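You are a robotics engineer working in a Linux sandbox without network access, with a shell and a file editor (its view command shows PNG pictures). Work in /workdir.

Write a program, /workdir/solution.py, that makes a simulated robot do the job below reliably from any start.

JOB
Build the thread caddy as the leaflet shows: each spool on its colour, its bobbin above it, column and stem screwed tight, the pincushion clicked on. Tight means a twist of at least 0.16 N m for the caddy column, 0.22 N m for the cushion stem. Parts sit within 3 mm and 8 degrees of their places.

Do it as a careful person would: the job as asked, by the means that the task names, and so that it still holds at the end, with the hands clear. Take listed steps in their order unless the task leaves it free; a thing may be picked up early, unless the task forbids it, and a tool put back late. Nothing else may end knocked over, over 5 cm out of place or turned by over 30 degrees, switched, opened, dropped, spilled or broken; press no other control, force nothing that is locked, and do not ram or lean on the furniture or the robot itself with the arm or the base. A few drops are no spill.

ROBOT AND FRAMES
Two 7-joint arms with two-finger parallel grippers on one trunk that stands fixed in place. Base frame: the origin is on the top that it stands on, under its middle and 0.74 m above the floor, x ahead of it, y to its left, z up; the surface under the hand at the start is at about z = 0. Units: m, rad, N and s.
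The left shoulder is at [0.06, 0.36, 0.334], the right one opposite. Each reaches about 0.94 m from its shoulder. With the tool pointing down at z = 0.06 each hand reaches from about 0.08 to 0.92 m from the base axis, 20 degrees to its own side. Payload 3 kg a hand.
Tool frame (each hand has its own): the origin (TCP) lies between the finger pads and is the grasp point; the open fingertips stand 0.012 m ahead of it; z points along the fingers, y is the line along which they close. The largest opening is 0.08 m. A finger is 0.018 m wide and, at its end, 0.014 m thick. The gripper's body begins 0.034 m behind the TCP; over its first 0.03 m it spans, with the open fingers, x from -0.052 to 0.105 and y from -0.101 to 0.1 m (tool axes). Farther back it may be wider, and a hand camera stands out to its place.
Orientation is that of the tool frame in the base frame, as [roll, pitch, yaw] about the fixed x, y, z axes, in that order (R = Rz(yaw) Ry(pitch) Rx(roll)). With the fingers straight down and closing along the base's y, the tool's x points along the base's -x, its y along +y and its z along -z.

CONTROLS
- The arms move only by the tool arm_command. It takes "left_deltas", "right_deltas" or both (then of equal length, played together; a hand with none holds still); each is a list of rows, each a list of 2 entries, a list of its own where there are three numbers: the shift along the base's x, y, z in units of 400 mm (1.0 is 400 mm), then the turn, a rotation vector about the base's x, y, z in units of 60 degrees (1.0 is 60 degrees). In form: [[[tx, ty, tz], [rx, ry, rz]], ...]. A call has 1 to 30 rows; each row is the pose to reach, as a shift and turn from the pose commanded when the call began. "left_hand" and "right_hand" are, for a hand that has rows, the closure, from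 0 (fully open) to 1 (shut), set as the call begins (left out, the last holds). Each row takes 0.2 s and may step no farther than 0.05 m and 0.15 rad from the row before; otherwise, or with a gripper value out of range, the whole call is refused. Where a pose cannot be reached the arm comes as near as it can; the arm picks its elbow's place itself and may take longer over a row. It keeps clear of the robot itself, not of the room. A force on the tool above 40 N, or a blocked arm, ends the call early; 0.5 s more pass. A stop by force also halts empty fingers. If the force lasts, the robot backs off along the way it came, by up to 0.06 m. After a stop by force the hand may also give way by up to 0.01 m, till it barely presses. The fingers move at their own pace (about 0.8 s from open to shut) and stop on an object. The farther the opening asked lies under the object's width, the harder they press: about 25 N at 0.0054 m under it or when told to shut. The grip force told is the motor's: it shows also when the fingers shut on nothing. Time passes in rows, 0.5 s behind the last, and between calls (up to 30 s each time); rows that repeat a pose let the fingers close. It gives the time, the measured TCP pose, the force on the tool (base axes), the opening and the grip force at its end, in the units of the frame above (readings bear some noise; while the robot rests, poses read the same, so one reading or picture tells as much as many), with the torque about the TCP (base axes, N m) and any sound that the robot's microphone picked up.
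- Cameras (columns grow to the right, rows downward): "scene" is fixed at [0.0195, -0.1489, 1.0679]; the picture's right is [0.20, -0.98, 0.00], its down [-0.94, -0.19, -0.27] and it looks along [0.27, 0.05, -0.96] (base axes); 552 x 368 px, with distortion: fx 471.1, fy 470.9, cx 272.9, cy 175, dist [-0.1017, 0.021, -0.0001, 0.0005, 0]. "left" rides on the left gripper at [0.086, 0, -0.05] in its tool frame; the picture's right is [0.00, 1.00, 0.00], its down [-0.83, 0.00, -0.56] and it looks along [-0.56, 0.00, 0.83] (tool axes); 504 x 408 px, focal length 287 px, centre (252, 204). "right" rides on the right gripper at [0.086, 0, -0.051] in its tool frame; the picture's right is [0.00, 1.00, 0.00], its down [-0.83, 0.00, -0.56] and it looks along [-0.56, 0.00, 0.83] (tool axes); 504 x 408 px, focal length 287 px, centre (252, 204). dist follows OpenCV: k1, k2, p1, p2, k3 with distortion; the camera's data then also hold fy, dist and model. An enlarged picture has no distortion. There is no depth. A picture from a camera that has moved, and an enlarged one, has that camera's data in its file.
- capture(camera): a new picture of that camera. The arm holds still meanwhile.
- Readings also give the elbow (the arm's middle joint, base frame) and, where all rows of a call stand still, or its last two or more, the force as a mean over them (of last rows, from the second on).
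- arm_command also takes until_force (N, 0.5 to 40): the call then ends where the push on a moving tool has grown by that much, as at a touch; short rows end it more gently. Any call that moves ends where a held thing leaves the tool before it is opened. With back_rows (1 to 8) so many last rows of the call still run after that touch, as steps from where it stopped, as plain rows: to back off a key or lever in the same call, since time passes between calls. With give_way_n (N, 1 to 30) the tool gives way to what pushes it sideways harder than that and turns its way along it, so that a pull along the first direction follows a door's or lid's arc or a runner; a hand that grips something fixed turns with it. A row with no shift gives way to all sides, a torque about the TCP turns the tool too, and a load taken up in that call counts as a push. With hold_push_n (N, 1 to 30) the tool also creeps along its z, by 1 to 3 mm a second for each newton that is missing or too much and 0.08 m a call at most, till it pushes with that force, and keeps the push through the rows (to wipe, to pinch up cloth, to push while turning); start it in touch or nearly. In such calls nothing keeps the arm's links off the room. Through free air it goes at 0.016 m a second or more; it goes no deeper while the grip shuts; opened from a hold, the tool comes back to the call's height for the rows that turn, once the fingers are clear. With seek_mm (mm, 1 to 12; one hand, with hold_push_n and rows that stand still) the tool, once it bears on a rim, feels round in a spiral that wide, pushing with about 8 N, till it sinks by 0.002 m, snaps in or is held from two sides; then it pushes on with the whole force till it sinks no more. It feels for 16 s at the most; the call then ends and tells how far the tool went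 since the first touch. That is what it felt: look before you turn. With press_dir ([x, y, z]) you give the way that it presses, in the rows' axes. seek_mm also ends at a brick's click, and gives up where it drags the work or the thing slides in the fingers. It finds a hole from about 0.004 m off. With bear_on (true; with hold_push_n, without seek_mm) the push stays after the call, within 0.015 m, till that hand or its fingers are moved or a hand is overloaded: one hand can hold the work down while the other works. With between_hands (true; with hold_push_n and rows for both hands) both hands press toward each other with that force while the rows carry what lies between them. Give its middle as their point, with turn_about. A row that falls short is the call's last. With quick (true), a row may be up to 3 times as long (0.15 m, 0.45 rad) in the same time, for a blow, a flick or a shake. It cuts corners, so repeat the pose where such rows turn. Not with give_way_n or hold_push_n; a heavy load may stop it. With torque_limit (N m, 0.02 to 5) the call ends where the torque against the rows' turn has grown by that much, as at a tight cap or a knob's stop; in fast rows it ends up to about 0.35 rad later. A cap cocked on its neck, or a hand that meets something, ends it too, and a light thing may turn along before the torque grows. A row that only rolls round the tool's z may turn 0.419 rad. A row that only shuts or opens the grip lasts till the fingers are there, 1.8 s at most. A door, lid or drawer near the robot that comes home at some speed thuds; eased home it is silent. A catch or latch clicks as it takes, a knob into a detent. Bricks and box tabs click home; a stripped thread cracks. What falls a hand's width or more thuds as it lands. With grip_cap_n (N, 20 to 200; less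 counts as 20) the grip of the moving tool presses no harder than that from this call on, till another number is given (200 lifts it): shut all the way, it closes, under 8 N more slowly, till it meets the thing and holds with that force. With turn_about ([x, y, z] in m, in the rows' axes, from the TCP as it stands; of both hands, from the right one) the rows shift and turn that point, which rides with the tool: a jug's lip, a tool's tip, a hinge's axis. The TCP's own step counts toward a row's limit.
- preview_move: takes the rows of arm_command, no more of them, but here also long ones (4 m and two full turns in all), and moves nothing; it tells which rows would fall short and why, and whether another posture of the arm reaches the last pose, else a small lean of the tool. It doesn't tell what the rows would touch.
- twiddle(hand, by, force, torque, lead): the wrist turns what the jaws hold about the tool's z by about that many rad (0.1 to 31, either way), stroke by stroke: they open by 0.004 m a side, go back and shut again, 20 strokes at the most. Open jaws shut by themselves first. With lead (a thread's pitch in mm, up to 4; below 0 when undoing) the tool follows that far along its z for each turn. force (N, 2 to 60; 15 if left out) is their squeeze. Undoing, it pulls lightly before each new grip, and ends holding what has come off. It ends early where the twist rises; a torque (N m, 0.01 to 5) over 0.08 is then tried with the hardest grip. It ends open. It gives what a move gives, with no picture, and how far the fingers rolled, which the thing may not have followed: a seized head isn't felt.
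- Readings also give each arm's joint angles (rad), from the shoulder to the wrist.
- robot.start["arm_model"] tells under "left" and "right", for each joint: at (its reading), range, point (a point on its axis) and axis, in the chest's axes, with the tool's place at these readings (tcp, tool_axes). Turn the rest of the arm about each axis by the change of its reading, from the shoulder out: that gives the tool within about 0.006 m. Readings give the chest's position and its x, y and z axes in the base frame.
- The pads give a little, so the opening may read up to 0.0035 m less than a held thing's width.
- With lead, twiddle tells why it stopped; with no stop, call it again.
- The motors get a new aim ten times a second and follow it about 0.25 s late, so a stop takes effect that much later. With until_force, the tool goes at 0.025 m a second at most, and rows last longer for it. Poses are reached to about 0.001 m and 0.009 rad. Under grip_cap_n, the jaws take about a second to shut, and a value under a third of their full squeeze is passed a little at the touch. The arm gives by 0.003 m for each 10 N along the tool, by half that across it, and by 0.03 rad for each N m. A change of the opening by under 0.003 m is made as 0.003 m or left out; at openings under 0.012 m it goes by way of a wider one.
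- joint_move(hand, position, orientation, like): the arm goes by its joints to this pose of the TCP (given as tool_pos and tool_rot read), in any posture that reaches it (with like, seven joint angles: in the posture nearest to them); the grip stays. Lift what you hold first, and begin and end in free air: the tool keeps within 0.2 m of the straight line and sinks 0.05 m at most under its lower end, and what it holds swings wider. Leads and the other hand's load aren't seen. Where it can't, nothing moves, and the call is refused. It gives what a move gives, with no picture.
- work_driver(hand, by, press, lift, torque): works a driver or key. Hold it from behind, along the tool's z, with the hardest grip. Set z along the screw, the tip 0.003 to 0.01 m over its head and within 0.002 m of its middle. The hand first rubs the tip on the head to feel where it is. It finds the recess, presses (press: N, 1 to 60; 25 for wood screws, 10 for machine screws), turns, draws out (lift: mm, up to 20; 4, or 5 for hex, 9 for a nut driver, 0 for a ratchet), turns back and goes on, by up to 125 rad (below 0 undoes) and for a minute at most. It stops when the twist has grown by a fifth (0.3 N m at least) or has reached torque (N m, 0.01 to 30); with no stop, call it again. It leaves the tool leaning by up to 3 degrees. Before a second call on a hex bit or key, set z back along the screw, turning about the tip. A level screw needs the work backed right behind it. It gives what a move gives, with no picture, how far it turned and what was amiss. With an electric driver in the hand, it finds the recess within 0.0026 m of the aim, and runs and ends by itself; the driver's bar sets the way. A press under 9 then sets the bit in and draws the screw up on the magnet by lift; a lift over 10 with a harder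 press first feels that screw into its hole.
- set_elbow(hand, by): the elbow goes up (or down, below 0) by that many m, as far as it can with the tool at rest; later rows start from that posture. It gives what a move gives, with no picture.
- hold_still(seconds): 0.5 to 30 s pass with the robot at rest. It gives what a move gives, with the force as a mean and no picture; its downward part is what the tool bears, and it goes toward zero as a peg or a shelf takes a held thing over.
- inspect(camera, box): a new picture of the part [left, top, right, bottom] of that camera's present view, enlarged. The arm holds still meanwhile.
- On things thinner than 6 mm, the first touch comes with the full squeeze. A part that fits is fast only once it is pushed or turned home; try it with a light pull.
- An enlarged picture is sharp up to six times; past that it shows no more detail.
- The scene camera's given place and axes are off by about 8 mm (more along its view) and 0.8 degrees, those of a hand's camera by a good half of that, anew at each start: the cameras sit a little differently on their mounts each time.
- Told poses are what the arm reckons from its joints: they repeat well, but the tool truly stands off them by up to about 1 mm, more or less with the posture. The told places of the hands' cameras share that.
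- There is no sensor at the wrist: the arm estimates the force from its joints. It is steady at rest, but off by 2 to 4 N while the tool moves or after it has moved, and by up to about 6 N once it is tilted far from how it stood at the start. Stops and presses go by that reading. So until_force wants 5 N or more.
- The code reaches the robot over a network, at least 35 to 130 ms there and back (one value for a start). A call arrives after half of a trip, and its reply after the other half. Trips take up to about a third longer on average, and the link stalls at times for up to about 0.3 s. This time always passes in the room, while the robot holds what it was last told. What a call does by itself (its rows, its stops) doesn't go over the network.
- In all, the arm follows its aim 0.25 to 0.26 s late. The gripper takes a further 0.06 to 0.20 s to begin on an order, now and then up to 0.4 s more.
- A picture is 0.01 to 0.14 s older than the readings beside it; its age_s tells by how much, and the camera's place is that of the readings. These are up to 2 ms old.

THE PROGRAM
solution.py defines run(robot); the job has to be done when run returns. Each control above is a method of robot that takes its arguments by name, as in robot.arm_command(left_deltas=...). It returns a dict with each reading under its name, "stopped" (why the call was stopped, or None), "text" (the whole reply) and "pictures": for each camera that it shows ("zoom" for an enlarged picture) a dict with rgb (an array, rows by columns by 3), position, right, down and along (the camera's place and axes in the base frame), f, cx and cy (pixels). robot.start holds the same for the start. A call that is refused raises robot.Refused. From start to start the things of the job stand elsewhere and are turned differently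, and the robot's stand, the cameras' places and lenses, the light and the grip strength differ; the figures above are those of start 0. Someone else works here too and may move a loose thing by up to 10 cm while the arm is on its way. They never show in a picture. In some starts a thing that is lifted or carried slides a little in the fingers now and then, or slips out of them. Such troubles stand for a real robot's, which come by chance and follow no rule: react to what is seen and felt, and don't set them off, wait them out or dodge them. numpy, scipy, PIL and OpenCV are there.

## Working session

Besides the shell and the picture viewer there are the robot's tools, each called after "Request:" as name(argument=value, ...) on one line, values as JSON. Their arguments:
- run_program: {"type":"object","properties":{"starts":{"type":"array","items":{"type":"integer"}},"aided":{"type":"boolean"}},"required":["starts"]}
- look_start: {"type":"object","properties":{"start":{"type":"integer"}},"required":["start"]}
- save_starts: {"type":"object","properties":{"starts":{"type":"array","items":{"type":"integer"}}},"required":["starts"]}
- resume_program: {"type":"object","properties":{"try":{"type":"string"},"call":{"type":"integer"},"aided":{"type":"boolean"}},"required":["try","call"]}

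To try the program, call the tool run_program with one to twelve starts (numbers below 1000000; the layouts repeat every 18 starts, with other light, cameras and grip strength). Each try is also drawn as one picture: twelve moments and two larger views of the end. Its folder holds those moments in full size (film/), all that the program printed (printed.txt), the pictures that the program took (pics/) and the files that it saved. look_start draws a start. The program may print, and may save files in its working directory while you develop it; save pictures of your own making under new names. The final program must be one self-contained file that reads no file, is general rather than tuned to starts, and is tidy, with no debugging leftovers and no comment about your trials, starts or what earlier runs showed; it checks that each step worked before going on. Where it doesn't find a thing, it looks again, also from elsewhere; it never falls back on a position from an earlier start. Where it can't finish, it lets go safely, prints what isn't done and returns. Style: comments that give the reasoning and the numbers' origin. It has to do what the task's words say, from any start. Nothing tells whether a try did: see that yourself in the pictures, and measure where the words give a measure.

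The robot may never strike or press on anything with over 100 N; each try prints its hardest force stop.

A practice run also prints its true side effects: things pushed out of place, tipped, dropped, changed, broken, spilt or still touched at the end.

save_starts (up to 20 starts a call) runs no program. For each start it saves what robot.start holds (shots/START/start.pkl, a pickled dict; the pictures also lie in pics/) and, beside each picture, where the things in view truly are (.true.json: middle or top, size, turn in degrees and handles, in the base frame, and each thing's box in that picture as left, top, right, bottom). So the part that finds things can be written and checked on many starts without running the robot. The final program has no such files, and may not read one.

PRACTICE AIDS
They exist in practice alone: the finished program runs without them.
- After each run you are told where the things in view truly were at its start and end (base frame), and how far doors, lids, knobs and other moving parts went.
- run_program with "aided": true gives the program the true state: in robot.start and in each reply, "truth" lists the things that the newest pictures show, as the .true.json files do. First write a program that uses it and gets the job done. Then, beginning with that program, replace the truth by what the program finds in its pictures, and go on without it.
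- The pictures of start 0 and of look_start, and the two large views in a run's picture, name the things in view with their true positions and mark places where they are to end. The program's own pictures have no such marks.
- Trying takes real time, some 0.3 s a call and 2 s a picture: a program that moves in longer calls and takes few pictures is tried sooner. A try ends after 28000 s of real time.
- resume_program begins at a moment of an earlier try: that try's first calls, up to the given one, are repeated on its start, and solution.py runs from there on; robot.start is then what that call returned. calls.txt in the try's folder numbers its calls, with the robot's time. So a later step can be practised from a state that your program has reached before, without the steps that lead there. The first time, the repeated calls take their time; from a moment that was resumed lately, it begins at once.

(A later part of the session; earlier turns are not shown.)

```bash
cd /workdir && cat src/60_arm* src/70_plan*
```

```text
# ---------------------------------------------------------------- moving an arm

CAMERA, CAMERA_AXIS = np.array([0.086, 0, -0.05]), np.array([-0.56, 0, 0.83])  # in tool axes
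# High up on its own side, where it is in no picture and in nobody's way. The shoulder
# itself faces the table's middle, so that its wide housing stands across the way there.
PARKED = np.array([0.65, -0.2, -1.55, 1.0, -0.2, 2.1, -0.8])
HAND_KEEPS, LINK_KEEPS = 0.018, 0.008  # the robot stops about this far short of itself
TOUCH = 7  # N; the force reading is off by up to 4 N while the arm moves


class Space:
    """What an arm has to keep clear of: the things on the table, and the robot with its other arm."""

    def __init__(self, arm, other_posture=PARKED, but=None):
        self.chain, self.things = arm.chain, arm.scene.balls(but)
        pedestals = [PEDESTAL + np.r_[a.chain.shoulder[:2], 0, 0] for a in (arm, arm.other)]
        hand = [*arm.other.chain.pose(other_posture)((0.02, 0, -0.07)), 0.115]
        self.robot = np.vstack([*pedestals, arm.other.chain.balls(other_posture), hand])

    def room(self, q, boxes, floor=-1.0):
        """A posture's least clearances from the things, and from the robot beyond what it keeps anyway."""
        tool, links = self.chain.pose(q), self.chain.balls(q)
        things = min(clearance(tool, boxes, self.things, floor), gap_between(links[7:], self.things),
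                     (links[:, 2] - links[:, 3]).min())
        robot = min(clearance(tool, boxes, np.vstack([self.robot, links[:7]])) - HAND_KEEPS,
                    gap_between(links[7:], self.robot) - LINK_KEEPS)
        return np.array([things, robot])


class Arm:
    def __init__(self, robot, hand, readings, scene):
        self.robot, self.hand, self.readings, self.scene = robot, hand, readings, scene
        self.chain = Chain(robot.start, hand)
        self.other = None
        self.mount = np.zeros(6)
        self.first_tool = self.tool
        self.load = self.hold = None  # the held part, and its pose in tool axes
        self.aim = self.tool  # the pose last commanded, from which rows count
        self.shunned = []  # tool poses that it set out for without success

    def call(self, control, **arguments):
        try:
            reply = getattr(self.robot, control)(**arguments)
        except self.robot.Refused as refusal:
            raise Setback(f"{control} was refused: {refusal}") from None
        self.readings.update(reply)
        return reply

    def read(self, name):
        return np.array(self.readings[f"{self.hand}_{name}"], float)

    @property
    def tool(self):
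        return Pose(self.read("tool_pos"), Rotation.from_euler("xyz", self.read("tool_rot")).as_matrix())

    @property
    def q(self):
        return self.read("joint angles")

    @property
    def gap(self):
        return float(self.read("finger_gap"))

    @property
    def carried(self):
        """The load where it is now, as a list of one or none."""
        return [self.load.at(self.tool * self.hold)] if self.load else []

    def boxes(self):
        """The hand and its load."""
        boxes = hand_boxes(self.gap)
        return boxes if self.load is None else np.vstack([boxes, load_box(self.load, self.hold)])

    # ---- short, straight moves

    def deltas(self, poses):
        return {f"{self.hand}_deltas": [[((pose.p - self.aim.p) / 0.4).tolist(),
                                         (rotvec(pose.R @ self.aim.R.T) / (np.pi / 3)).tolist()] for pose in poses]}

    def rows(self, poses, **options):
        """Goes through the poses in one call. Tells whether it reached the last."""
        stopped = self.call("arm_command", **self.deltas(poses), **options)["stopped"]
        reached = not stopped and norm(poses[-1].p - self.tool.p) < 4 * MM
        self.aim = poses[-1] if reached else self.tool
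        return reached

    def line(self, pose, step=0.025):
        way = np.r_[pose.p - self.aim.p, rotvec(pose.R @ self.aim.R.T)]
        n = int(np.clip(np.ceil(max(norm(way[:3]) / step, norm(way[3:]) / 0.08)), 1, 30))
        return [self.aim.nudged(k / n * way) for k in range(1, n + 1)]

    def check_way(self, poses):
        """An arm that can't follow its rows strays from them, which it must not do among the parts."""
        if "fall short" in self.call("preview_move", **self.deltas(poses))["text"]:
            raise Detour(f"the {self.hand} arm would fall short")

    def go(self, poses):
        if not self.rows(poses):
            raise Setback(f"the {self.hand} arm was stopped: {self.readings['stopped'] or 'it fell short'}")

    def move(self, pose):
        self.go(self.line(pose))

    def settle(self, pose):
        """A move ends within a millimetre; the joints' friction decides where. Another try may do better."""
        for _ in range(4):
            self.move(pose)
            if norm((pose.p - self.tool.p)[:2]) < 0.5 * MM:
                break
            self.aim = Pose(0.5 * (self.aim.p + self.tool.p), self.aim.R)

    def feel(self, pose, step=0.005):
        """Goes down toward the pose until it touches something, and gives the height that is
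        left. A stop counts as a touch only if a second try gets no farther."""
        for _ in range(4):
            before = self.tool.p[2]
            if self.rows(self.line(pose, step), until_force=TOUCH):
                break
            self.aim = Pose(at_height(pose.p, self.tool.p[2]), pose.R)
            if before - self.tool.p[2] < 1.5 * MM:
                break
        return self.tool.p[2] - pose.p[2]

    def press(self, force):
        """Pushes straight down for 2 s, and gives the reply."""
        reply = self.call("arm_command", **self.deltas([self.aim] * 10), hold_push_n=force, press_dir=[0, 0, -1])
        self.aim = Pose(at_height(self.aim.p, self.tool.p[2]), self.aim.R)
        return reply

    def rise(self):
        """Straight up, until the hand and its load are clear of everything or the arm is at its end."""
        boxes, things = self.boxes(), self.scene.balls()
        poses = [self.aim.shifted(rise * Z) for rise in np.arange(0, 0.25, 0.01)]
        free = next((p for p in poses if clearance(p, boxes, things, self.scene.safe_level) > 0.014), poses[-1])
        if free is not poses[0]:
            self.rows(self.line(free, 0.025))

    def set_gap(self, gap):
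        self.rows([self.aim], **{f"{self.hand}_hand": float(np.clip(1 - gap / 0.08, 0, 1))})

    # ---- long moves

    def routes(self, goal):
        """Ways through joint space, the direct one first, then ever higher, then roundabout ones."""
        start = self.q
        yield [start, goal]
        for rise in (0.04, 0.08, 0.14, 0.22):
            ends = [self.chain.follow(q, self.chain.pose(q).shifted(rise * Z)) for q in (start, goal)]
            ends = [q if up is None else up for q, up in zip((start, goal), ends)]
            yield [start, *ends, goal]
        dice = np.random.default_rng(0)
        for spread in np.linspace(0.1, 1.0, 400):
            first, last = ends if dice.random() < 0.5 else (start, goal)
            via = first + dice.random() * (last - first) + spread * dice.normal(size=7)
            yield [start, first, np.clip(via, self.chain.low + 0.1, self.chain.high - 0.1), last, goal]

    def free_route(self, goal):
        space, boxes = Space(self, self.other.q), self.boxes()

        def room(q):
            return space.room(q, boxes, self.scene.safe_level)

        # The ends may be tight, but the way between them is no tighter, and it never touches.
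        margin = np.clip(np.minimum(room(self.q), room(goal)) - 2 * MM, (1 * MM, -1), (0.018, 0.01))
        for route in self.routes(goal):
            if all(np.all(room(q) > margin) for q in divide(route, 0.04)):
                return route
        raise Detour(f"no free way for the {self.hand} arm")

    def travel(self, goal):
        """Goes to a posture by a way that is clear of everything known, in hops so short that the
        robot's own path stays close to it. If the arm takes up another posture, the rest is planned anew."""
        self.rise()
        for _ in range(5):
            for q in divide(self.free_route(goal), 0.8):
                self.hop(q)
                if np.abs(self.q - q).max() > 0.3:
                    break
            if norm(q - goal) < 1e-6:
                return
        raise Detour(f"the {self.hand} arm does not keep to its way")

    def hop(self, q):
        pose = self.chain.pose(q)
        try:
            reply = self.call("joint_move", hand=self.hand, position=pose.p.tolist(), like=q.tolist(),
                              orientation=Rotation.from_matrix(pose.R).as_euler("xyz").tolist())
        except Setback:
            # joint_move keeps a hand's width from the robot's own parts; rows may come nearer.
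            poses = [self.chain.pose(between) for between in divide([self.q, q], 0.025)]
            for i in range(0, len(poses), 30):
                self.check_way(poses[i:i + 30])
                self.go(poses[i:i + 30])
            return
        self.aim = self.tool if reply["stopped"] else pose
        if reply["stopped"]:
            raise Setback(f"the {self.hand} arm was stopped: {reply['stopped']}")

    def park(self):
        if np.abs(self.q - PARKED).max() > 0.2:
            self.travel(PARKED)

    # ---- the hand's camera

    def view_from(self, tool):
        """The camera at this tool pose, for telling what it would show; the picture in it is the first one."""
        view = View(self.robot.start["pictures"][self.hand], self.hand, tool, self.gap, np.zeros(6))
        view.told = tool * self.first_tool.inverse() * view.told
        view.set_mount(self.mount)
        return view

    def look(self, points=None):
        """The whole picture, or one enlarged round these points."""
        if points is None:
            picture = self.call("capture", camera=self.hand)["pictures"][self.hand]
        else:
            view = self.view_from(self.tool)
            low, high = (np.clip(end(view.project(points), 0), 0, view.size) for end in (np.min, np.max))
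            # Pixels finer than 0.16 mm would only show how the parts differ from their models.
            least = max(1 / 6, 0.16 * MM / view.pixel_size(points).min())
            half = view.size / 2 * min(1, max(least, *(high - low + 12) / view.size))
            centre = np.clip((low + high) / 2, half, view.size - half)
            box = np.round(np.r_[centre - half, centre + half]).astype(int).tolist()
            picture = self.call("inspect", camera=self.hand, box=box)["pictures"]["zoom"]
        return View(picture, self.hand, self.tool, self.gap, self.mount)


def divide(route, step):
    """Postures along a route, at most `step` rad apart; the light last joint may turn thrice as far."""
    for a, b in zip(route, route[1:]):
        n = int(np.ceil(np.abs((b - a) / [1, 1, 1, 1, 1.5, 1.5, 3]).max() / step - 1e-6))
        yield from (a + (b - a) * k / n for k in range(1, n + 1))


def load_box(part, hold):
    points = hold(part.skin)
    return np.array([[points.min(0), points.max(0)]])


# ---------------------------------------------------------------- choosing grips

HEADINGS = np.radians(np.arange(0, 360, 10))
TILTS = (0, -0.25, 0.25, -0.5, 0.5, -0.7, 0.7, -0.92, 0.92, -1.06, 1.06)  # of the fingers against the part's axis
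# Costs: 1 stands for 8 mm of room beside the hand. A transfer under EASY is taken
# as it is; an approach over WORST is not worth its risk.
EASY, WORST = 4.0, 6.0
LOOK_RISE = 0.025  # from this far over its pin a held spool no longer hides the pin's tip
# N m to tighten with: a quarter more than the task asks, for the wrist's estimate is rough.
SCREWS = {"column": 0.20, "stem": 0.28}
FASTENED = (*SCREWS, "cushion")
# The TCP's height on a part, and its width there. The pads reach from 12 mm ahead of
# the TCP to 7 mm behind it. The tier is taken by a peg: the palm does not fit between them.
GRIPS = {"spool": (0.045, 0.029), "bobbin": (0.015, 0.0205), "column": (0.091, 0.031),
         "stem": (0.078, 0.048), "cushion": (0.017, 0.049), "tier": (0.071, 0.005)}


def opening(part):
    """Open jaws stand this far apart for it: 5 mm of play a side."""
    return GRIPS[part.kind][1] + 0.010


@dataclass
class Approach:
    """A way straight down to a tool pose, from a posture above it."""
    arm: Arm
    tool: Pose
    hold: Pose  # the part in tool axes
    above: np.ndarray
    cost: float
    drop: float = 0.0  # how far over its seat the part is let go


@dataclass
class Transfer:
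    """One arm takes a part and puts it on a spot of the table, or else where it belongs."""
    part: Part
    take: Approach
    put: Approach
    spot: Pose = None

    @property
    def cost(self):
        return self.take.cost + self.put.cost


@contextmanager
def supposing(poses):
    """For planning: as if these parts stood at these poses, or (None) were gone."""
    real = {part: part.pose for part in poses}
    for part, pose in poses.items():
        part.pose = pose
    try:
        yield
    finally:
        for part, pose in real.items():
            part.pose = pose


def tops(balls):
    """Only the highest of the balls that stand over each square millimetre."""
    balls = balls[np.argsort(-balls[:, 2])]
    return balls[np.unique(np.round(balls[:, :2] / MM) @ [1, 1e4], return_index=True)[1]]


def room_above(tool, boxes, balls):
    """The least clearance on the way straight down to a tool pose whose y is level. A ball
    that lies beyond a box in a level or downward direction does so all the way up."""
    down = np.arctan2(-tool.R[2, 0], -tool.R[2, 2])
    angles = np.clip(np.pi / 4 * (np.round(down / (np.pi / 4)) + np.arange(-3, 4)), down - np.pi / 2, down + np.pi / 2)
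    directions = np.c_[np.sin(angles), np.cos(angles)]
    ends = dot(np.where(directions > 0, boxes[:, 1:, ::2], boxes[:, :1, ::2]), directions)
    centres = tool.local(balls[:, :3]).T
    beyond = ((directions @ centres[::2])[None] - ends[..., None]).max(1)
    beside = np.maximum(boxes[:, 0, 1:2] - centres[1], centres[1] - boxes[:, 1, 1:2])
    distance = np.sqrt((np.maximum(beyond, 0) ** 2 + np.maximum(beside, 0) ** 2).min(0)) - balls[:, 3]
    return distance.min(initial=AMPLE)


def best_approach(arm, part, options, watched, watch_from, limit):
    """The cheapest of the options (tool pose, hold) to come down to with open jaws, or
    None. Costs are for little room, a tilted hand, a strained arm, likeness to a try that
    failed, and watched points that the camera can't see when it is watch_from higher."""
    scene, chain, boxes = arm.scene, arm.chain, hand_boxes(opening(part))
    if lowest(options[0][0], HAND_BOXES) < scene.floor(watched.mean(0)) + 3 * MM:
        return None
    space, others = Space(arm, but=part), scene.near(watched[0], part)
    near = space.things[norm((space.things[:, :3] - watched[0])[:, :2]) < 0.25]
    near = tops(near[near[:, 2] + near[:, 3] > lowest(options[0][0], boxes) - 2 * MM])
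    rated = []
    for tool, hold in options:
        pitch = np.pi - tool.lean
        cost = 1.25 * pitch ** 2 + 0.25 * (pitch > 0.1) + sum(
            max(0, 2 - 4 * norm(rotvec(tool.R @ t.R.T))) for t in arm.shunned if norm(tool.p - t.p) < 0.03)
        if cost < limit and (room := room_above(tool, boxes, near)) > 2 * MM:
            rated.append((cost + 0.008 / room, tool, hold))
    best = None
    for cost, tool, hold in sorted(rated, key=lambda r: r[0]):
        postures = chain.postures(tool) if cost < limit else np.zeros((0, 7))
        postures = postures[np.argsort(chain.strain(postures))[:32:8]]
        postures = postures[cost + chain.strain(postures) < limit]
        if not len(postures) or clearance(tool, HAND_BOXES, space.robot) < HAND_KEEPS:
            continue
        eye = tool(CAMERA) + watch_from * Z
        cost += 2 * np.any([o.hides(watched, eye, o.pose, MM) for o in others] or [False], 0).mean()
        loaded = np.vstack([boxes, load_box(part, hold)])
        starts = (tool.shifted(rise * Z) for rise in np.arange(watch_from, 0.3, 0.01) if cost < limit)
        start = next((s for s in starts if clearance(s, loaded, near, scene.safe_level) > 0.018), None)
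        for q in postures if start else ():
            room = space.room(q, HAND_BOXES)
            if np.all(room > (2 * MM, 0)) and (above := chain.follow(q, start)) is not None:
                things, robot = np.minimum(room, space.room(above, loaded))
                total = cost + max(chain.strain(q), chain.strain(above)) + 40 * (AMPLE - HAND_KEEPS - robot)
                if things > 2 * MM and robot > 0 and total < limit:
                    best, limit = Approach(arm, tool, hold, above, total), total
                    break
    return best


def grips(part, tilt):
    """Sets of options (tool pose, hold) that close square to the part's axis, each with
    a cost. Within a set the part sits alike in the fingers."""
    def options(pose, point, back=0.0):
        if pose.lean < 0.1:
            attitudes = [(heading, tilt) for heading in HEADINGS]
        else:
            attitudes = [(bearing(pose.axis), tilt - pose.lean), (bearing(-pose.axis), tilt + pose.lean)]
        tools = [Pose(pose(point) - back * np.sign(pitch) * toward(heading), hand_axes(heading, pitch))
                 for heading, pitch in attitudes if abs(pitch) < 1.1]
        tools = [t.shifted(max(0, floor + 3 * MM - lowest(t, finger_boxes(0))) * Z) for t in tools]
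        return [(tool, tool.inverse() * pose) for tool in tools]

    floor, height = part.pose(part.skin)[:, 2].min(), GRIPS[part.kind][0]
    if part.kind == "tier":
        return [(0, [option]) for at in UPPER.values() for option in options(part.pose, at_height(at, height))[::3]]
    places = [(0, height, 0)]  # cost, the TCP's height on the part, and how far short of its axis
    if part.kind == "bobbin" and abs(part.pose.axis[2]) > 0.9:
        # The pads' lowest corner comes to its axis, 3 mm over its underside; higher to clear
        # a rim, or spools with the palm; shorter to keep the hand off a pedestal.
        c, s = np.cos(tilt), abs(np.sin(tilt))
        below, ahead = 0.012 * c + 0.009 * s, max(0, 0.012 * s - 0.009 * c)
        places = [(cost, below + up * MM, ahead) for cost, up in ((0, 3), (0.8, 5.5), (2, 7.5))]
        places += [(0.5, below + 3 * MM, ahead + 2.5 * MM)] * bool(ahead)
    elif part.kind == "bobbin":
        places = [(0, part.length, 0)]
    poses = [part.pose]
    if part.colour:  # spools and bobbins are alike at both ends
        poses.append(part.pose * Pose(part.length * Z, spin(X, np.pi)))
    return [(cost, found) for pose in poses for cost, h, back in places if (found := options(pose, h * Z, back))]


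def ways_to_take(arms, part, tilts=TILTS):
    """The best approach of each arm for each way of holding the part, the cheapest first."""
    ways, watched = [], part.pose(circle(part.radius, part.face, 8))
    for arm, tilt in itertools.product(arms, tilts):
        for cost, options in grips(part, tilt):
            if way := best_approach(arm, part, options, watched, 0.05, WORST - cost):
                ways.append(replace(way, cost=way.cost + cost))
    return sorted(ways, key=lambda way: way.cost)


def way_to_put(arm, part, hold, spot=None, limit=WORST):
    """The best approach that brings the part, held like this, home or else upright to a spot."""
    home, pin = (part.home, part.pin) if spot is None else (spot, 0.02)
    if spot is None and part.kind in SCREWS and not in_line(hold):
        return None
    turns = [0] if part.keyed and spot is None else HEADINGS
    # Where the palm would meet the stem's cap, a spool is let go short of its seat and slides the rest.
    best = None
    for drop in (0, 0.009, 0.018) if part.kind == "spool" and spot is None else (0,):
        options = [(home * Pose(drop * Z, spin(Z, a)) * hold.inverse(), hold) for a in turns]
        if lowest(options[0][0], finger_boxes(0)) > home.p[2] + MM:
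            watched = home(circle(4 * MM, pin, 6))
            if way := best_approach(arm, part, options, watched, pin + LOOK_RISE - drop, limit - 100 * drop):
                best = replace(way, cost=way.cost + 100 * drop, drop=drop)
                limit = best.cost
    return best


def in_line(hold):
    """Whether the wrist's roll would turn the held part about its own axis."""
    return hold.axis[2] < -np.cos(0.03) and norm(hold.p[:2]) < 1.8 * MM


def best_transfer(part, takes, spot=None, limit=2 * WORST):
    best = None
    for take in takes:
        if put := take.cost < limit and way_to_put(take.arm, part, take.hold, spot, min(WORST, limit - take.cost)):
            best = Transfer(part, take, put, spot)
            limit = best.cost
    return best


def free_spots(arms, part):
    """Places to set a part down, in a tray or ahead of the base; those that both arms reach well first."""
    scene = arms[0].scene
    grid = np.array([(x, y, 0) for x in np.arange(-2, 3) * 0.045 for y in np.arange(-2, 3) * 0.045])
    points = np.vstack([*(tray.pose(grid) for tray in scene.trays), scene.base.pose(grid + 0.2 * X)])
    balls = np.vstack([scene.balls(part), Space(arms[0]).robot])
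    balls = balls[balls[:, 2] - balls[:, 3] < 0.25]

    def awkward(point):
        room = (norm((balls[:, :3] - point)[:, :2]) - balls[:, 3]).min() - part.radius
        reach = max(abs(norm((point - arm.chain.shoulder)[:2]) - 0.52) for arm in arms)
        return reach + 0.003 / room if room > 0.025 else np.inf

    return [Pose(at_height(p, scene.floor(p))) for p in sorted(points, key=awkward) if awkward(p) < np.inf]


def plan(arms, part):
    """The next transfer toward fitting the part: to its place if that is easy, else
    by way of a better spot, else a neighbour that is in the way goes aside first."""
    best = best_transfer(part, ways_to_take(arms, part, TILTS[:3]), limit=2.0)
    if best:
        return best
    takes = ways_to_take(arms, part)
    best = best_transfer(part, takes)
    if best and best.cost < EASY:
        return best
    limit = best.cost - 1 if best else np.inf
    for spot in free_spots(arms, part)[:6] if takes else ():
        if first := best_transfer(part, takes, spot, limit - 1):
            with supposing({part: spot}):
                if best_transfer(part, ways_to_take(arms, part, TILTS[:5]), limit=min(WORST, limit - first.cost)):
                    return first
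    return clearing(arms, part, takes[0].cost - 1.5 if takes else WORST) or best


def clearing(arms, part, limit):
    """A transfer that takes a loose neighbour out of the way of an approach cheaper than the limit."""
    loose = [p for p in arms[0].scene.near(part.pose.p, part) if not p.fitted]
    with supposing(dict.fromkeys(loose)):
        takes = ways_to_take(arms, part)
    if not takes or takes[0].cost >= limit:
        return None
    room = {p: room_above(takes[0].tool, hand_boxes(opening(part)), as_balls(p.pose(p.skin))) for p in loose}
    for neighbour in sorted((p for p in loose if room[p] < 0.008), key=room.get):
        ways = ways_to_take(arms, neighbour)
        for spot in [s for s in free_spots(arms, neighbour) if norm(s.p - part.pose.p) > 0.16][:4]:
            if transfer := best_transfer(neighbour, ways, spot):
                return transfer
    return None


def viewpoint(arm, target, distance, headings):
    """The easiest posture in which the camera is aimed at the target from this far, or None."""
    space, options = Space(arm), []
    for heading, pitch in itertools.product(headings, (0, -0.25, 0.25, -0.5)):
        axes = hand_axes(heading, pitch)
        postures = arm.chain.postures(Pose(target - axes @ (CAMERA + distance * CAMERA_AXIS), axes))
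        if len(postures):
            q = postures[arm.chain.strain(postures).argmin()]
            if space.room(q, arm.boxes(), arm.scene.safe_level).min() > 0.02:
                options.append((arm.chain.strain(q) + abs(pitch), q))
    return min(options, key=lambda o: o[0])[1] if options else None
```

```bash
cd /workdir && cat src/75_look* src/80_job*
```

```text
# ---------------------------------------------------------------- close looks

FINE = 0.4 * MM  # half the width of an edge in an enlarged picture


def measure_level(view, part, expected, reach, spread, others):
    """Where a part is that can only have slid on its support, and turned by a few degrees."""
    turning = part.keyed or abs(expected.axis[2]) < 0.9
    angles = np.arange(-0.12, 0.13, 0.015) if turning else [0]
    guesses = [expected.nudged(np.r_[0, 0, 0, 0, 0, angle]) for angle in angles]
    return measure(view, part, expected, guesses, lattice(reach, FINE * X, FINE * Y),
                   [reach, reach, spread, 0, 0, 0.1 * turning], others)


def locate(arm, part, reach):
    """Measures a loose part from where the hand stands."""
    view = arm.look(part.pose(part.middle + 1.2 * (part.skin - part.middle)))
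    others = arm.scene.near(part.pose.p, part)
    pose = measure_level(view, part, part.pose, reach, 0.5 * MM, others)
    if agreement(view, part, pose, others) < 0.45:
        raise Setback(f"the {part.name} is not where it was")
    part.pose = pose


def check_grip(arm):
    if arm.load and arm.gap < 0.4 * GRIPS[arm.load.kind][1]:
        part, arm.load = arm.load, None
        raise Setback(f"the {part.name} is not in the fingers")


def measure_hold(arm):
    """How the load sits in the fingers. It can only have slid or swung in the pads' plane;
    a wide search follows if a narrow one leaves doubt."""
    check_grip(arm)
    part, tool, expected = arm.load, arm.tool, arm.tool * arm.hold
    view = arm.look(np.vstack([expected(part.skin), tool(circle(0.02, 0.01))]))
    spread = [3 * MM, 3 * MM if part.keyed else MM, 3 * MM, 0.005, 0.1, 0.1 if part.keyed else 0.005]
    closing, sight = tool.R[:, 1], unit(expected(part.middle) - view.eye)
    sideways = (fit([view], part, expected, spread, axes=tool.R).p - expected.p) @ closing * closing
    for reach, swing in ((0.005, 0.2), (0.014, 0.8)):
        guesses = [tool * Pose(0 * Z, spin(Y, angle)) * arm.hold for angle in np.arange(-swing, swing, 0.02)]
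        shifts = sideways + lattice(reach, FINE * np.cross(sight, closing), 1.5 * MM * sight)
        pose = measure(view, part, expected, guesses, shifts, spread, axes=tool.R)
        if (score := agreement(view, part, pose)) > 0.7:
            break
    if score < 0.45:
        raise Setback(f"the {part.name} is not seen in the fingers")
    arm.hold = tool.inverse() * pose


def upright_at(arm, place):
    """The tool pose in which the load stands at the place; only a keyed part takes its turn too."""
    now = arm.tool * arm.hold
    return Pose(place.p, place.R if arm.load.keyed else shortest_turn(now.axis, Z) @ now.R) * arm.hold.inverse()


def lookout(arm, start, points, others):
    """The free tool pose nearest to start from which neither the others nor the load hide the points."""
    space = Space(arm)
    shifts = [r * toward(a) + h * Z for r in np.arange(0, 0.11, 0.02) for a in HEADINGS[::3] for h in (0, 0.025, 0.05)]
    for pose in (start.shifted(shift) for shift in sorted(shifts, key=norm)):
        load = [arm.load.at(pose * arm.hold)] if arm.load else []
        if arm.view_from(pose).shows(points, others + load).all():
            q = arm.chain.follow(arm.q, pose)
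            if q is not None and np.all(space.room(q, arm.boxes()) > (6 * MM, 0)):
                return pose
    return start


def measure_anchor(arm, part):
    """Measures the piece of the caddy that the part goes on, round the part's pin."""
    scene, anchor = arm.scene, part.anchor
    view = arm.look(part.home(np.vstack([circle(0.035, h) for h in (part.pin - 0.04, part.pin + 0.005)])))
    others = scene.near(anchor.pose.p, anchor) + arm.carried
    # Its true height is known, but the arm's reckoning of it may be off by some 0.7 mm.
    pose = measure_level(view, anchor, anchor.pose.shifted(-scene.base.pose.p[2] * Z), 5 * MM, 0.7 * MM, others)
    if agreement(view, anchor, pose, others) < 0.45:
        raise Setback(f"the {anchor.name} is not where it was")
    scene.move_caddy(anchor, pose)


def check_seat(arm, part):
    """Looks whether the part has come to sit on its place; if so, it counts as fitted."""
    home, others = part.home, arm.scene.near(part.home.p, part)
    arm.move(lookout(arm, arm.aim, home(circle(min(part.radius, 0.01), part.length, 8)), others))
    view = arm.look(home(part.middle + 1.4 * (part.skin - part.middle)))
    shifts = lattice(1.3 * MM, FINE * X, FINE * Y)[:, None] + lattice(6 * MM, FINE * Z)
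    part.pose = measure(view, part, home, [home], shifts.reshape(-1, 3),
                        [0.6 * MM, 0.6 * MM, 5 * MM, 0, 0, 0.1 * part.keyed], others)
    if agreement(view, part, part.pose, others) < 0.45 or norm(part.pose.p - home.p) > 2.5 * MM:
        raise Setback(f"the {part.name} does not sit on its place")
    part.pose, part.fitted = Pose(home.p, part.pose.R), True


# ---------------------------------------------------------------- handling

# Where a part misses its pin, it is tried this far to each side: bore and chamfer forgive 1.7 mm.
PECKS = [0 * Z, 0 * Z, *(1.5 * MM * toward(a) for a in np.radians([0, 180, 90, 270]))]


@contextmanager
def attempt(way):
    """An approach that ends in a setback is shunned from then on."""
    way.arm.shunned.append(way.tool)
    yield way.arm
    way.arm.shunned.pop()


def withdraw(way):
    arm = way.arm
    arm.move(Pose(at_height(arm.aim.p, max(arm.aim.p[2], arm.chain.pose(way.above).p[2])), arm.aim.R))


def grip(part, way):
    arm = way.arm
    arm.other.park()
    part.pose = planned = way.tool * way.hold
    arm.set_gap(opening(part))
    with attempt(way):
        arm.travel(way.above)
    locate(arm, part, 0.010)
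    if part.apart(part.pose, planned) > 6 * MM:
        raise Setback(f"the {part.name} has been moved")
    with attempt(way):
        arm.check_way(arm.line(part.pose * way.hold.inverse()))
    # A second look from just above it is sharper, and shows whether it is still there.
    near = (part.pose(part.skin)[:, 2].max() + 0.025 - way.tool.p[2]) * Z
    arm.move((part.pose * way.hold.inverse()).shifted(near))
    locate(arm, part, 0.003)
    tool = part.pose * way.hold.inverse()
    with attempt(way):
        arm.settle(tool.shifted(near - 0.008 * Z))
        if arm.feel(tool) > 2.5 * MM:
            raise Setback(f"the fingers met something beside the {part.name}")
        arm.set_gap(0)
        arm.load, arm.hold, part.pose = part, arm.tool.inverse() * part.pose, None
        check_grip(arm)


def let_go(arm, place):
    part = arm.load
    arm.set_gap(opening(part))
    arm.load, part.pose = None, place


def destination(arm, spot, wanted):
    """Where the load goes (None for its place) and by which approach. If it can't
    get where it was meant to go as it is held now, it is set down for a new grip."""
    first = [spot] if spot or arm.load is wanted else []
    for spot in itertools.chain(first, free_spots([arm, arm.other], arm.load)[:25]):
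        if way := way_to_put(arm, arm.load, arm.hold, spot, 2 * WORST):
            return spot, way
    raise Setback(f"there is no way to put the {arm.load.name} anywhere")


def deliver(arm, spot, wanted):
    """Carries the load over its destination and puts it there, planning anew whenever it has slid."""
    part = arm.load
    arm.other.park()
    measure_hold(arm)
    for _ in range(6):
        spot, way = destination(arm, spot, wanted)
        with attempt(way):
            arm.travel(way.above)
        measure_hold(arm)
        if as_planned(way) and (set_down(way, spot) if spot else put_on(way)):
            return withdraw(way)
    raise Setback(f"the {part.name} keeps sliding in the fingers")


def as_planned(way):
    return way.arm.load.apart(way.arm.hold, way.hold) < 3 * MM


def set_down(way, spot):
    arm = way.arm
    spot = Pose(spot.p, (way.tool * way.hold).R)
    tool = upright_at(arm, spot)
    with attempt(way):
        arm.check_way(arm.line(tool))
    arm.move(tool.shifted(0.03 * Z))
    if arm.feel(tool.shifted(-0.5 * MM * Z), 3 * MM) > 4 * MM:
        raise Setback(f"the spot for the {arm.load.name} is not free")
    let_go(arm, spot)
    return True


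def put_on(way):
    """Brings the load onto the tip of its pin and then home. Tells False if it slid before that."""
    arm, part = way.arm, way.arm.load
    # On the tip it stops with 4.6 mm or more left to go. Past it, a part goes all
    # the way, but one with a thread or a catch only until 3 mm are left.
    missed = 3.9 * MM if part.kind in FASTENED else 2.2 * MM
    for peck in PECKS:
        over = upright_at(arm, part.home).shifted((part.pin + LOOK_RISE) * Z)
        pose = lookout(arm, over, part.home(circle(5 * MM, part.pin, 8)), arm.scene.near(part.home.p, part.anchor))
        with attempt(way):
            arm.check_way(arm.line(pose))
        arm.move(pose)
        measure_hold(arm)
        if not as_planned(way):
            return False
        measure_anchor(arm, part)
        tool = upright_at(arm, part.home).shifted(peck)
        if norm((tool.p - arm.aim.p)[:2]) > 5 * MM:
            arm.move(Pose(at_height(tool.p, arm.aim.p[2]), tool.R))
        with attempt(way):
            arm.check_way(arm.line(tool.shifted(way.drop * Z)))
        arm.settle(tool.shifted((part.pin + 3 * MM) * Z))
        if arm.feel(tool.shifted((part.pin - 6 * MM) * Z), 1.5 * MM) < missed:
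            seat(arm, tool.shifted(way.drop * Z))
            return True
        arm.move(tool.shifted((part.pin + LOOK_RISE) * Z))
    arm.shunned.append(way.tool)
    raise Setback(f"the {part.name} does not find its pin")


def seat(arm, tool):
    """Takes a load that is on its pin the rest of the way, toward this tool pose, and lets it go."""
    part = arm.load
    if part.kind in SCREWS:
        screw(arm)
    elif part.kind in FASTENED:
        click(arm)
    else:
        arm.feel(tool)  # should it bind on the way, it slides the rest once it is let go
    let_go(arm, part.home)
    arm.move(arm.aim.shifted(max(0.04, part.pin) * Z))
    check_seat(arm, part)


def screw(arm):
    """Both threads are M8, with a pitch of 1.25 mm, and take about four turns."""
    part = arm.load
    arm.press(6)
    for _ in range(5):
        reply = arm.call("twiddle", hand=arm.hand, by=20, force=20, torque=SCREWS[part.kind], lead=1.25)
        arm.aim = arm.tool
        if "rose to the torque" in (reply["stopped"] or ""):
            return
    raise Setback(f"the {part.name} does not get tight")


def click(arm):
    for force in (10, 17, 24, 30):
        if "click" in arm.press(force)["text"]:
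            return
    raise Setback("the cushion does not click on")


# ---------------------------------------------------------------- the job

# Places of the TCP, heading and pitch from which the cameras see the whole table
# from two sides, well above the leaflet.
STATIONS = {"left": (((0.40, 0.45, 0.36), 0, -0.45), ((0.40, 0.12, 0.36), 0, -0.45),
                     ((0.42, 0.00, 0.37), np.pi, -0.15), ((0.42, 0.40, 0.37), np.pi, -0.15)),
            "right": (((0.40, -0.30, 0.36), 0, -0.45), ((0.40, 0.00, 0.36), 0, -0.45),
                      ((0.42, 0.20, 0.37), np.pi, -0.15), ((0.42, -0.25, 0.37), np.pi, -0.15))}


class Job:
    def __init__(self, robot):
        readings = dict(robot.start)
        self.scene = Scene()
        self.arms = left, right = [Arm(robot, hand, readings, self.scene) for hand in HANDS]
        left.other, right.other = right, left

    @property
    def holder(self):
        return next((arm for arm in self.arms if arm.load), None)

    @property
    def missing(self):
        return [p for p in self.scene.parts if p.pose is None and all(arm.load is not p for arm in self.arms)]

    def overview(self, arm):
        arm.other.park()
        views = []
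        for place, heading, pitch in STATIONS[arm.hand]:
            postures = arm.chain.postures(Pose(place, hand_axes(heading, pitch)))
            arm.travel(postures[arm.chain.strain(postures).argmin()])
            views.append(arm.look())
        return views

    def survey(self):
        """The first look at the table, which also calibrates the hands' cameras on the base."""
        scene, base = self.scene, self.scene.base
        for arm in self.arms:
            arm.rise()
        views = {arm: self.overview(arm) for arm in self.arms}
        everything = sum(views.values(), [])
        scene.find_base(everything)
        for arm in self.arms:
            arm.mount, base.pose = calibrate(views[arm], base)
        scene.find_trays(everything)
        # Near views from four sides tell a shift of the camera from a turn of it.
        for arm in reversed(self.arms):
            arm.other.park()
            for heading in np.radians([180, 90, 0, -90]):
                q = viewpoint(arm, base.pose.p + 0.04 * Z, 0.24, heading + np.radians([0, -30, 30]))
                if q is not None:
                    arm.travel(q)
                    views[arm].append(arm.look(base.pose(base.skin)))
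            arm.mount, base.pose = calibrate(views[arm], base)
        self.search(everything)

    def search(self, views):
        """Finds the missing parts in these views, or else from more places, near the base first."""
        scene = self.scene
        targets = [np.array([x, y, 0]) for x in (0.1, 0.3, 0.5) for y in np.arange(-0.6, 0.61, 0.2)]
        targets.sort(key=lambda target: norm(target - scene.base.pose.p))
        for start in range(0, len(targets) + 1, 7):
            for standing in (True, False):
                scene.find_parts(views, self.missing, standing)
            if not self.missing:
                return
            for arm, side in zip(self.arms, (1, -1)):
                for target in targets[start:start + 7]:
                    if side * (target[1] - 0.01) > 0 and (q := viewpoint(arm, target, 0.3, HEADINGS[::4])) is not None:
                        arm.other.park()
                        arm.travel(q)
                        views.append(arm.look())

    def recover(self, wanted):
        """After a setback nothing is taken for granted: not the grip, nor any loose thing's place."""
        for arm in self.arms:
            arm.call("hold_still", seconds=1.0)
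            if arm.load and arm.gap < 0.4 * GRIPS[arm.load.kind][1]:
                arm.load = None
            arm.rise()
        views = sum((self.overview(arm) for arm in self.arms), [])
        self.scene.check(views, None if self.holder else wanted)
        self.search(views)

    def advance(self, part):
        """One transfer toward fitting the part."""
        if self.holder:
            return deliver(self.holder, None, part)
        if part.pose is None:
            raise Setback(f"the {part.name} is not to be found")
        if part.on_pin:
            return self.complete(part)
        transfer = plan(self.arms, part)
        if transfer is None:
            raise Setback(f"no grip reaches the {part.name}")
        grip(transfer.part, transfer.take)
        withdraw(transfer.take)
        deliver(transfer.take.arm, transfer.spot, part)

    def complete(self, part):
        """Finishes a part that was left on its pin. It isn't lifted, for it may have taken hold."""
        if part.kind not in FASTENED and part.apart(part.pose, part.home) < 2.5 * MM:
            part.pose, part.fitted = Pose(part.home.p, part.pose.R), True
            return
        ways = ways_to_take(self.arms, part, TILTS[:1] if part.kind in SCREWS else TILTS)
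        if not ways:
            raise Setback(f"no grip reaches the {part.name}")
        arm = ways[0].arm
        grip(part, ways[0])
        seat(arm, arm.aim.shifted((part.home.p - (arm.tool * arm.hold).p)[2] * Z))
        withdraw(ways[0])

    def fit(self, part):
        """Tells whether the part got to its place. A hard one takes up to five transfers; the
        rest are spare, unless it keeps ending in the same way."""
        troubled, reasons = False, []
        for _ in range(14):
            try:
                if not self.scene.surveyed:
                    self.survey()
                elif troubled:
                    self.recover(part)
                troubled = False
                self.advance(part)
            except Setback as setback:
                print(f"{part.name}: {setback}")
                troubled = troubled or not isinstance(setback, Detour)
                reasons.append(str(setback))
            if part.fitted or reasons[-5:] == reasons[-1:] * 5 != []:
                break
        return part.fitted

    def finish(self):
        """Sets down whatever is still held, and takes the hands out of the way."""
        for arm in self.arms:
            try:
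                if arm.load:
                    deliver(arm, None, None)
                arm.park()
            except Setback as setback:
                print(f"{arm.hand} arm: {setback}")


def run(robot):
    job = Job(robot)
    for part in job.scene.parts:
        if not job.fit(part):
            break
    job.finish()
    undone = [part.name for part in job.scene.parts if not part.fitted]
    print("Not done: " + ", ".join(undone) if undone else "The caddy is built.")
```

```bash
cd /workdir && for f in trace.py show.py ed.py t.py v.py s12.py a2.py mk.sh; do echo "--- $f"; cat dev/$f; done
```

```text
--- trace.py


# ======== dev tracing
import pickle,time,functools,traceback
np.set_printoptions(precision=2,suppress=True,linewidth=200)
LOG=open('log.txt','w'); NSHOT=[0]; NCALL=[0]
def log(*a): print(*a,file=LOG,flush=True)
def P(p): return f"[{p.p[0]*1000:.1f} {p.p[1]*1000:.1f} {p.p[2]*1000:.1f} | ax {np.degrees(p.R[0,2]):.1f} {np.degrees(p.R[1,2]):.1f} | yaw {np.degrees(bearing(p.R[:,0])):.1f}]" if p else 'None'
def H(p): return f"[{p.p[0]*1000:.2f} {p.p[1]*1000:.2f} {p.p[2]*1000:.2f} | sw {np.degrees(np.arctan2(p.R[0,2],-p.R[2,2])):.1f} side {np.degrees(np.arcsin(p.R[1,2])):.1f}]"
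_call=Arm.call
def call(self,control,**a):
    NCALL[0]+=1
    try: r=_call(self,control,**a)
    except Exception as e: log('  REFUSED',NCALL[0],control,e); raise
    if control=='preview_move':
        if 'short' in r['text']: log('  PREVIEW',r['text'])
    elif control not in('capture','inspect'):
        o={k:v for k,v in a.items() if not k.endswith('deltas') and k not in('hand','position','orientation','like','press_dir')}
        dq=np.abs(self.q-a['like']).max() if 'like' in a else 0
        log(f"  c{NCALL[0]} t{r.get('time',0):.0f} {self.hand[0]} {control[:5]} {o or ''} -> {self.tool.p*1000} gap {self.gap*1000:.1f} F{self.read('ft_force')} g{self.read('grasp_force'):.0f}",f'dq {dq:.2f}' if dq>.15 else '',(r['stopped'] or '')[:150])
        rest=' '.join(l for l in r['text'].split('\n') if not l.startswith(('left_','right_','chest','time','left joints','right joints','stopped')))
        if rest.strip(): log('     TEXT',rest[:300])
    return r
Arm.call=call
_look=Arm.look
def look(self,points=None):
    v=_look(self,points)
    pic=dict(rgb=v.rgb,f=v.f,cx=v.centre[0]+.5,cy=v.centre[1]+.5,position=v.told.p,right=v.told.R[:,0],down=v.told.R[:,1],along=v.told.R[:,2])
    sc=self.scene
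    pic.update(cam=self.hand,tag='full' if points is None else 'zoom',read={k:x for k,x in self.readings.items() if k.startswith(('left_','right_'))},mount=self.mount,truth=self.readings.get('truth'),
       scene={p.name:(p.pose.p,p.pose.R,p.fitted) for p in sc.things()},load=self.load and (self.load.name,self.hold.p,self.hold.R))
    pickle.dump(pic,open('shot%03d.pkl'%NSHOT[0],'wb')); log(f'  shot {NSHOT[0]} f {v.f:.0f}'); v.n=NSHOT[0]; NSHOT[0]+=1
    return v
Arm.look=look
def dump_state(job,name='state.pkl'):
    sc=job.scene
    pickle.dump(dict(mounts=[a.mount for a in job.arms],parts={p.name:(p.pose.p,p.pose.R,p.fitted) for p in sc.things()},trays=[(t.pose.p,t.pose.R) for t in sc.trays],fixed=sc.fixed),open(name,'wb'))
def part_named(job,n): return next(p for p in job.scene.parts if p.name==n)
def wrapped(f,name,after,before=None):
    def g(*a,**k):
        if before: before(*a,**k)
        t=time.process_time()
        try: r=f(*a,**k)
        except Setback as e:
            if not getattr(e,'seen',0): log('  SETBACK in',name,':',e); e.seen=1
            raise
        g.dt=time.process_time()-t
        try: after and after(r,*a,**k)
        except Exception as e: log('trace error',name,repr(e))
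        return r
    return g
def traced(cls,name,after=None,before=None):
    if cls is None: globals()[name]=wrapped(globals()[name],name,after,before)
    else: setattr(cls,name,wrapped(getattr(cls,name),name,after,before))
def desc(w): 
    return f"{w.arm.hand[0]} {w.cost:.2f} hd {np.degrees(bearing(-w.tool.R[:,0])):4.0f} p {np.arcsin(-w.tool.R[2,0]):.2f} d{w.drop*1000:.0f}"
LAST=[0]
_agreement=agreement
def agreement(*a,**k): LAST[0]=_agreement(*a,**k); return LAST[0]
traced(None,'locate',lambda r,arm,part: log(f'  LOCATE {LAST[0]:.2f}',part.name,P(part.pose)))
traced(None,'measure_hold',lambda r,arm: log(f'  HOLD {r or 0:.2f}',H(arm.hold)))
traced(None,'measure_anchor',lambda r,arm,part: log(f'  ANCHOR {LAST[0]:.2f}',P(part.anchor.pose)))
traced(None,'check_seat',lambda r,arm,part: log(f'  SEAT {LAST[0]:.2f}',r and r[1]*1000,P(part.pose)))
traced(None,'plan',lambda r,arms,part: log('  PLAN',part.name,r and (r.part.name,desc(r.take),desc(r.put),P(r.spot)),f'{plan.dt:.1f}s'))
traced(None,'destination',lambda r,*a: log('  DEST',P(r[0]),desc(r[1])))
traced(None,'lookout',lambda r,arm: log('  LOOKOUT',(r.p-upright_at(arm,arm.load.home).p-arm.load.pin*Z)*1000))
traced(Arm,'feel',lambda r,*a: log(f'  FEEL left {r*1000:.1f}'))
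traced(Job,'fit',None,lambda job,part: log('==== ',part.name))
traced(Job,'advance')
def _stock(r,job):
    for p in job.scene.things():
        if not p.fitted or p.keyed: log('    ',p.name,P(p.pose))
    log('  MISSING',[p.name for p in job.missing])
traced(Job,'survey',lambda r,job: (dump_state(job),log('MOUNTS',[a.mount*1000 for a in job.arms]),_stock(r,job)))
traced(Job,'recover',_stock,lambda job: log('  RECOVER'))
--- show.py
from t import *
# python3 show.py RUN START idx,idx,.. [cols] [scale] : pictures with the program's beliefs drawn in
def parts_of(s):
    out=[]
    for n,(p,R,f) in s['scene'].items():
        w=n.split(); out.append(Part(w[-1],w[0] if len(w)>1 else None).at(Pose(p,R)))
    return out
def view_of(s): return mkview(s,s['mount'])
def load1(run,st,i): return pickle.load(open(glob.glob(f'/workdir/runs/{int(run):03d}_start{st}')[0]+'/shot%03d.pkl'%i,'rb'))
if __name__=='__main__':
    ims=[]; idx=eval(sys.argv[3]); 
    for i in idx:
        s=load1(sys.argv[1],sys.argv[2],i); v=view_of(s); ps=parts_of(s)
        items=[(p,p.pose) for p in ps]
        if s['load']:
            w=s['load'][0].split(); L=Part(w[-1]).at(v.tool*Pose(*s['load'][1:])); items.append((L,L.pose,(255,0,255))); ps.append(L)
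        ims.append(v.rgb if len(sys.argv)>6 else draw(v,items,ps))
    grid(ims,int(sys.argv[4]) if len(sys.argv)>4 else 3,scale=float(sys.argv[5]) if len(sys.argv)>5 else 1,labels=list(idx))
--- ed.py
def edit(p,pairs):
    p='/workdir/src/'+p; s=open(p).read()
    for a,b in pairs:
        if isinstance(a,tuple):
            i=s.index(a[0]); j=s.index(a[1],i) if a[1] else len(s); s=s[:i]+b+s[j:]
        else:
            assert s.count(a)==1,(p,a,s.count(a)); s=s.replace(a,b)
    open(p,'w').write(s)
--- t.py
import glob,sys
exec(''.join(open(f).read() for f in sorted(glob.glob('/workdir/src/[0-8]*.py'))))
from v import *
np.set_printoptions(precision=2,suppress=True,linewidth=170)
CAL3={'right':np.r_[np.array([3,-2.1,7])*MM,np.radians([.64,-.28,-.1])],'left':np.r_[np.array([-2.9,.7,-2.1])*MM,np.radians([-.1,-.17,.35])]}
def mkview(s,mount=None):
    h=s['cam']; r=s['read']
    tool=Pose(r[h+'_tool_pos'],Rotation.from_euler('xyz',r[h+'_tool_rot']).as_matrix())
    return View(s,h,tool,r[h+'_finger_gap'],CAL3[h] if mount is None else mount)
def draw(view,items,others=(),k=1):
    im=cv2.resize(view.rgb,None,fx=k,fy=k,interpolation=cv2.INTER_CUBIC)
    for part,pose,*col in items:
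        _,px,_=outline(view,part,pose,[o for o in others if o is not part])
        for p in (px+0.5)*k-0.5: cv2.circle(im,tuple(np.round(p*16).astype(int)),10,col[0] if col else (0,255,255),-1,cv2.LINE_AA,4)
    return im
--- v.py
import sys,pickle,glob,cv2,numpy as np
def load(run,start='*'):
    d=glob.glob(f'/workdir/runs/{int(run):03d}_start{start}')[0]
    return [pickle.load(open(f,'rb')) for f in sorted(glob.glob(d+'/**/shot*.pkl',recursive=True))]
def grid(ims,cols,out='/workdir/tmp/a.png',scale=1,labels=None):
    h=max(i.shape[0] for i in ims); w=max(i.shape[1] for i in ims)
    rows=(len(ims)+cols-1)//cols
    G=np.zeros((rows*h,cols*w,3),np.uint8)
    for k,i in enumerate(ims):
        i=np.ascontiguousarray(i).copy()
        if labels: cv2.putText(i,str(labels[k]),(4,16),0,0.5,(255,255,0),1,cv2.LINE_AA)
        G[k//cols*h:k//cols*h+i.shape[0],k%cols*w:k%cols*w+i.shape[1]]=i
    if scale!=1: G=cv2.resize(G,None,fx=scale,fy=scale,interpolation=cv2.INTER_AREA if scale<1 else cv2.INTER_CUBIC)
    cv2.imwrite(out,G[:,:,::-1])
if __name__=='__main__':
    S=load(sys.argv[1]); idx=eval(sys.argv[2]) if len(sys.argv)>2 else range(len(S))
    idx=[i for i in idx if i<len(S)]
    grid([S[i]['rgb'] for i in idx],int(sys.argv[3]) if len(sys.argv)>3 else 3,scale=float(sys.argv[4]) if len(sys.argv)>4 else 1,labels=[f"{i} {S[i]['tag']}" for i in idx])
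--- s12.py
from s5 import *
import os
class FakeRobot:
    def __init__(s,st): s.start=pickle.load(open(f'/workdir/shots/{st%18}/start.pkl','rb'))
def world(st):
    rb=FakeRobot(st); rd=dict(rb.start)
    sc=Scene(); arms=[Arm(rb,h,rd,sc) for h in HANDS]; arms[0].other,arms[1].other=arms[1],arms[0]
    for h in HANDS: rd[h+'_joint angles']=PARKED
    st_files=sorted(glob.glob(f'/workdir/runs/*_start{st}/state.pkl'))
    if st_files and not os.path.exists(f'../tmp/scene{st}.pkl'):
        D=pickle.load(open(st_files[-1],'rb')); d=([D['parts'][p.name][:2] if p.name in D['parts'] else None for p in (sc.base,*sc.parts)],D['trays'])
    else:
      try: d=pickle.load(open(f'../tmp/scene{st}.pkl','rb'))
      except FileNotFoundError:
        S,V,B,out=prep(st); sc.base.pose=B.pose; sc.find_trays(V); sc.find_parts(V)
        d=([(p.pose.p,p.pose.R) if p.pose else None for p in (sc.base,*sc.parts)],[(t.pose.p,t.pose.R) for t in sc.trays],sc.fixed); pickle.dump(d,open(f'../tmp/scene{st}.pkl','wb'))
    for p,x in zip((sc.base,*sc.parts),d[0]): p.pose=x and Pose(*x)
    sc.trays=[Part('tray').at(Pose(*x)) for x in d[1]]
    if len(sc.trays)==2: sc.fixed=np.vstack([POST,as_balls(sc.trays[0].pose(LEAFLET_ROOM),3*MM),as_balls(sc.trays[1].pose(CLOTH_ROOM),3*MM)])
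    sc.surveyed=True
    return sc,arms
def desc(w): 
    return f"{w.arm.hand[0]} {w.cost:.2f} hd {np.degrees(bearing(-w.tool.R[:,0])):4.0f} p {np.arcsin(-w.tool.R[2,0]):.2f} d{w.drop*1000:.0f}"
if __name__=='__main__':
  for st in map(int,sys.argv[1:]):
    sc,arms=world(st); print('START',st,sc.base.pose.p,len(sc.trays),len(sc.balls())); t0=time.time()
    for part in sc.parts:
        t=time.time(); line=f'{part.name:14}'; hard=False
        if part.pose is not None:
            line+=f'{part.pose.p[:2]}'
            for k in range(6):
                T=plan(arms,part)
                if T is None: line+=' FAIL'; hard=True; break
                hard|=T.cost>4 or T.spot is not None
                line+=f' | {T.part.name if T.part is not part else ""} {desc(T.take)} > {desc(T.put)}'
                if T.spot is None: break
                line+=f' to {T.spot.p[:2]}'; T.part.pose=T.spot
        else: line+=' MISSING'; hard=True
        if hard or os.environ.get('ALL'): print(line,f'{time.time()-t:.1f}s',flush=True)
        part.pose=part.home; part.fitted=True
    print('total %.0fs'%(time.time()-t0),flush=True)
--- a2.py
from show import *
import os
st=sys.argv[2]; run=sys.argv[1]
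fs=sorted(glob.glob(f'/workdir/runs/{int(run):03d}_start{st}/shot*.pkl'))
last=None
for i,f in enumerate(fs):
    s=pickle.load(open(f,'rb'))
    if not s['load'] or not s['truth']: continue
    w=s['load'][0].split(); L=Part(w[-1])
    v=view_of(s); pose=v.tool*Pose(*s['load'][1:]); c=pose(L.middle)
    ts=[t for t in s['truth'] if w[-1] in t['name']]
    if not ts: continue
    t=min(ts,key=lambda t:norm(np.array(t['centre'])-c))
    if norm(np.array(t['centre'])-c)>.03: continue
    print(i,s['load'][0],s['cam'][0],'true c',v.tool.local(t['centre'])*1000,'believed',v.tool.local(c)*1000,'tilt true',t['tilt'],'bel %.1f'%np.degrees(pose.lean),'tool lean %.1f'%(180-np.degrees(v.tool.lean)))
--- mk.sh
#!/bin/bash
cat /workdir/src/[0-8]*.py "$@" > /workdir/solution.py
```

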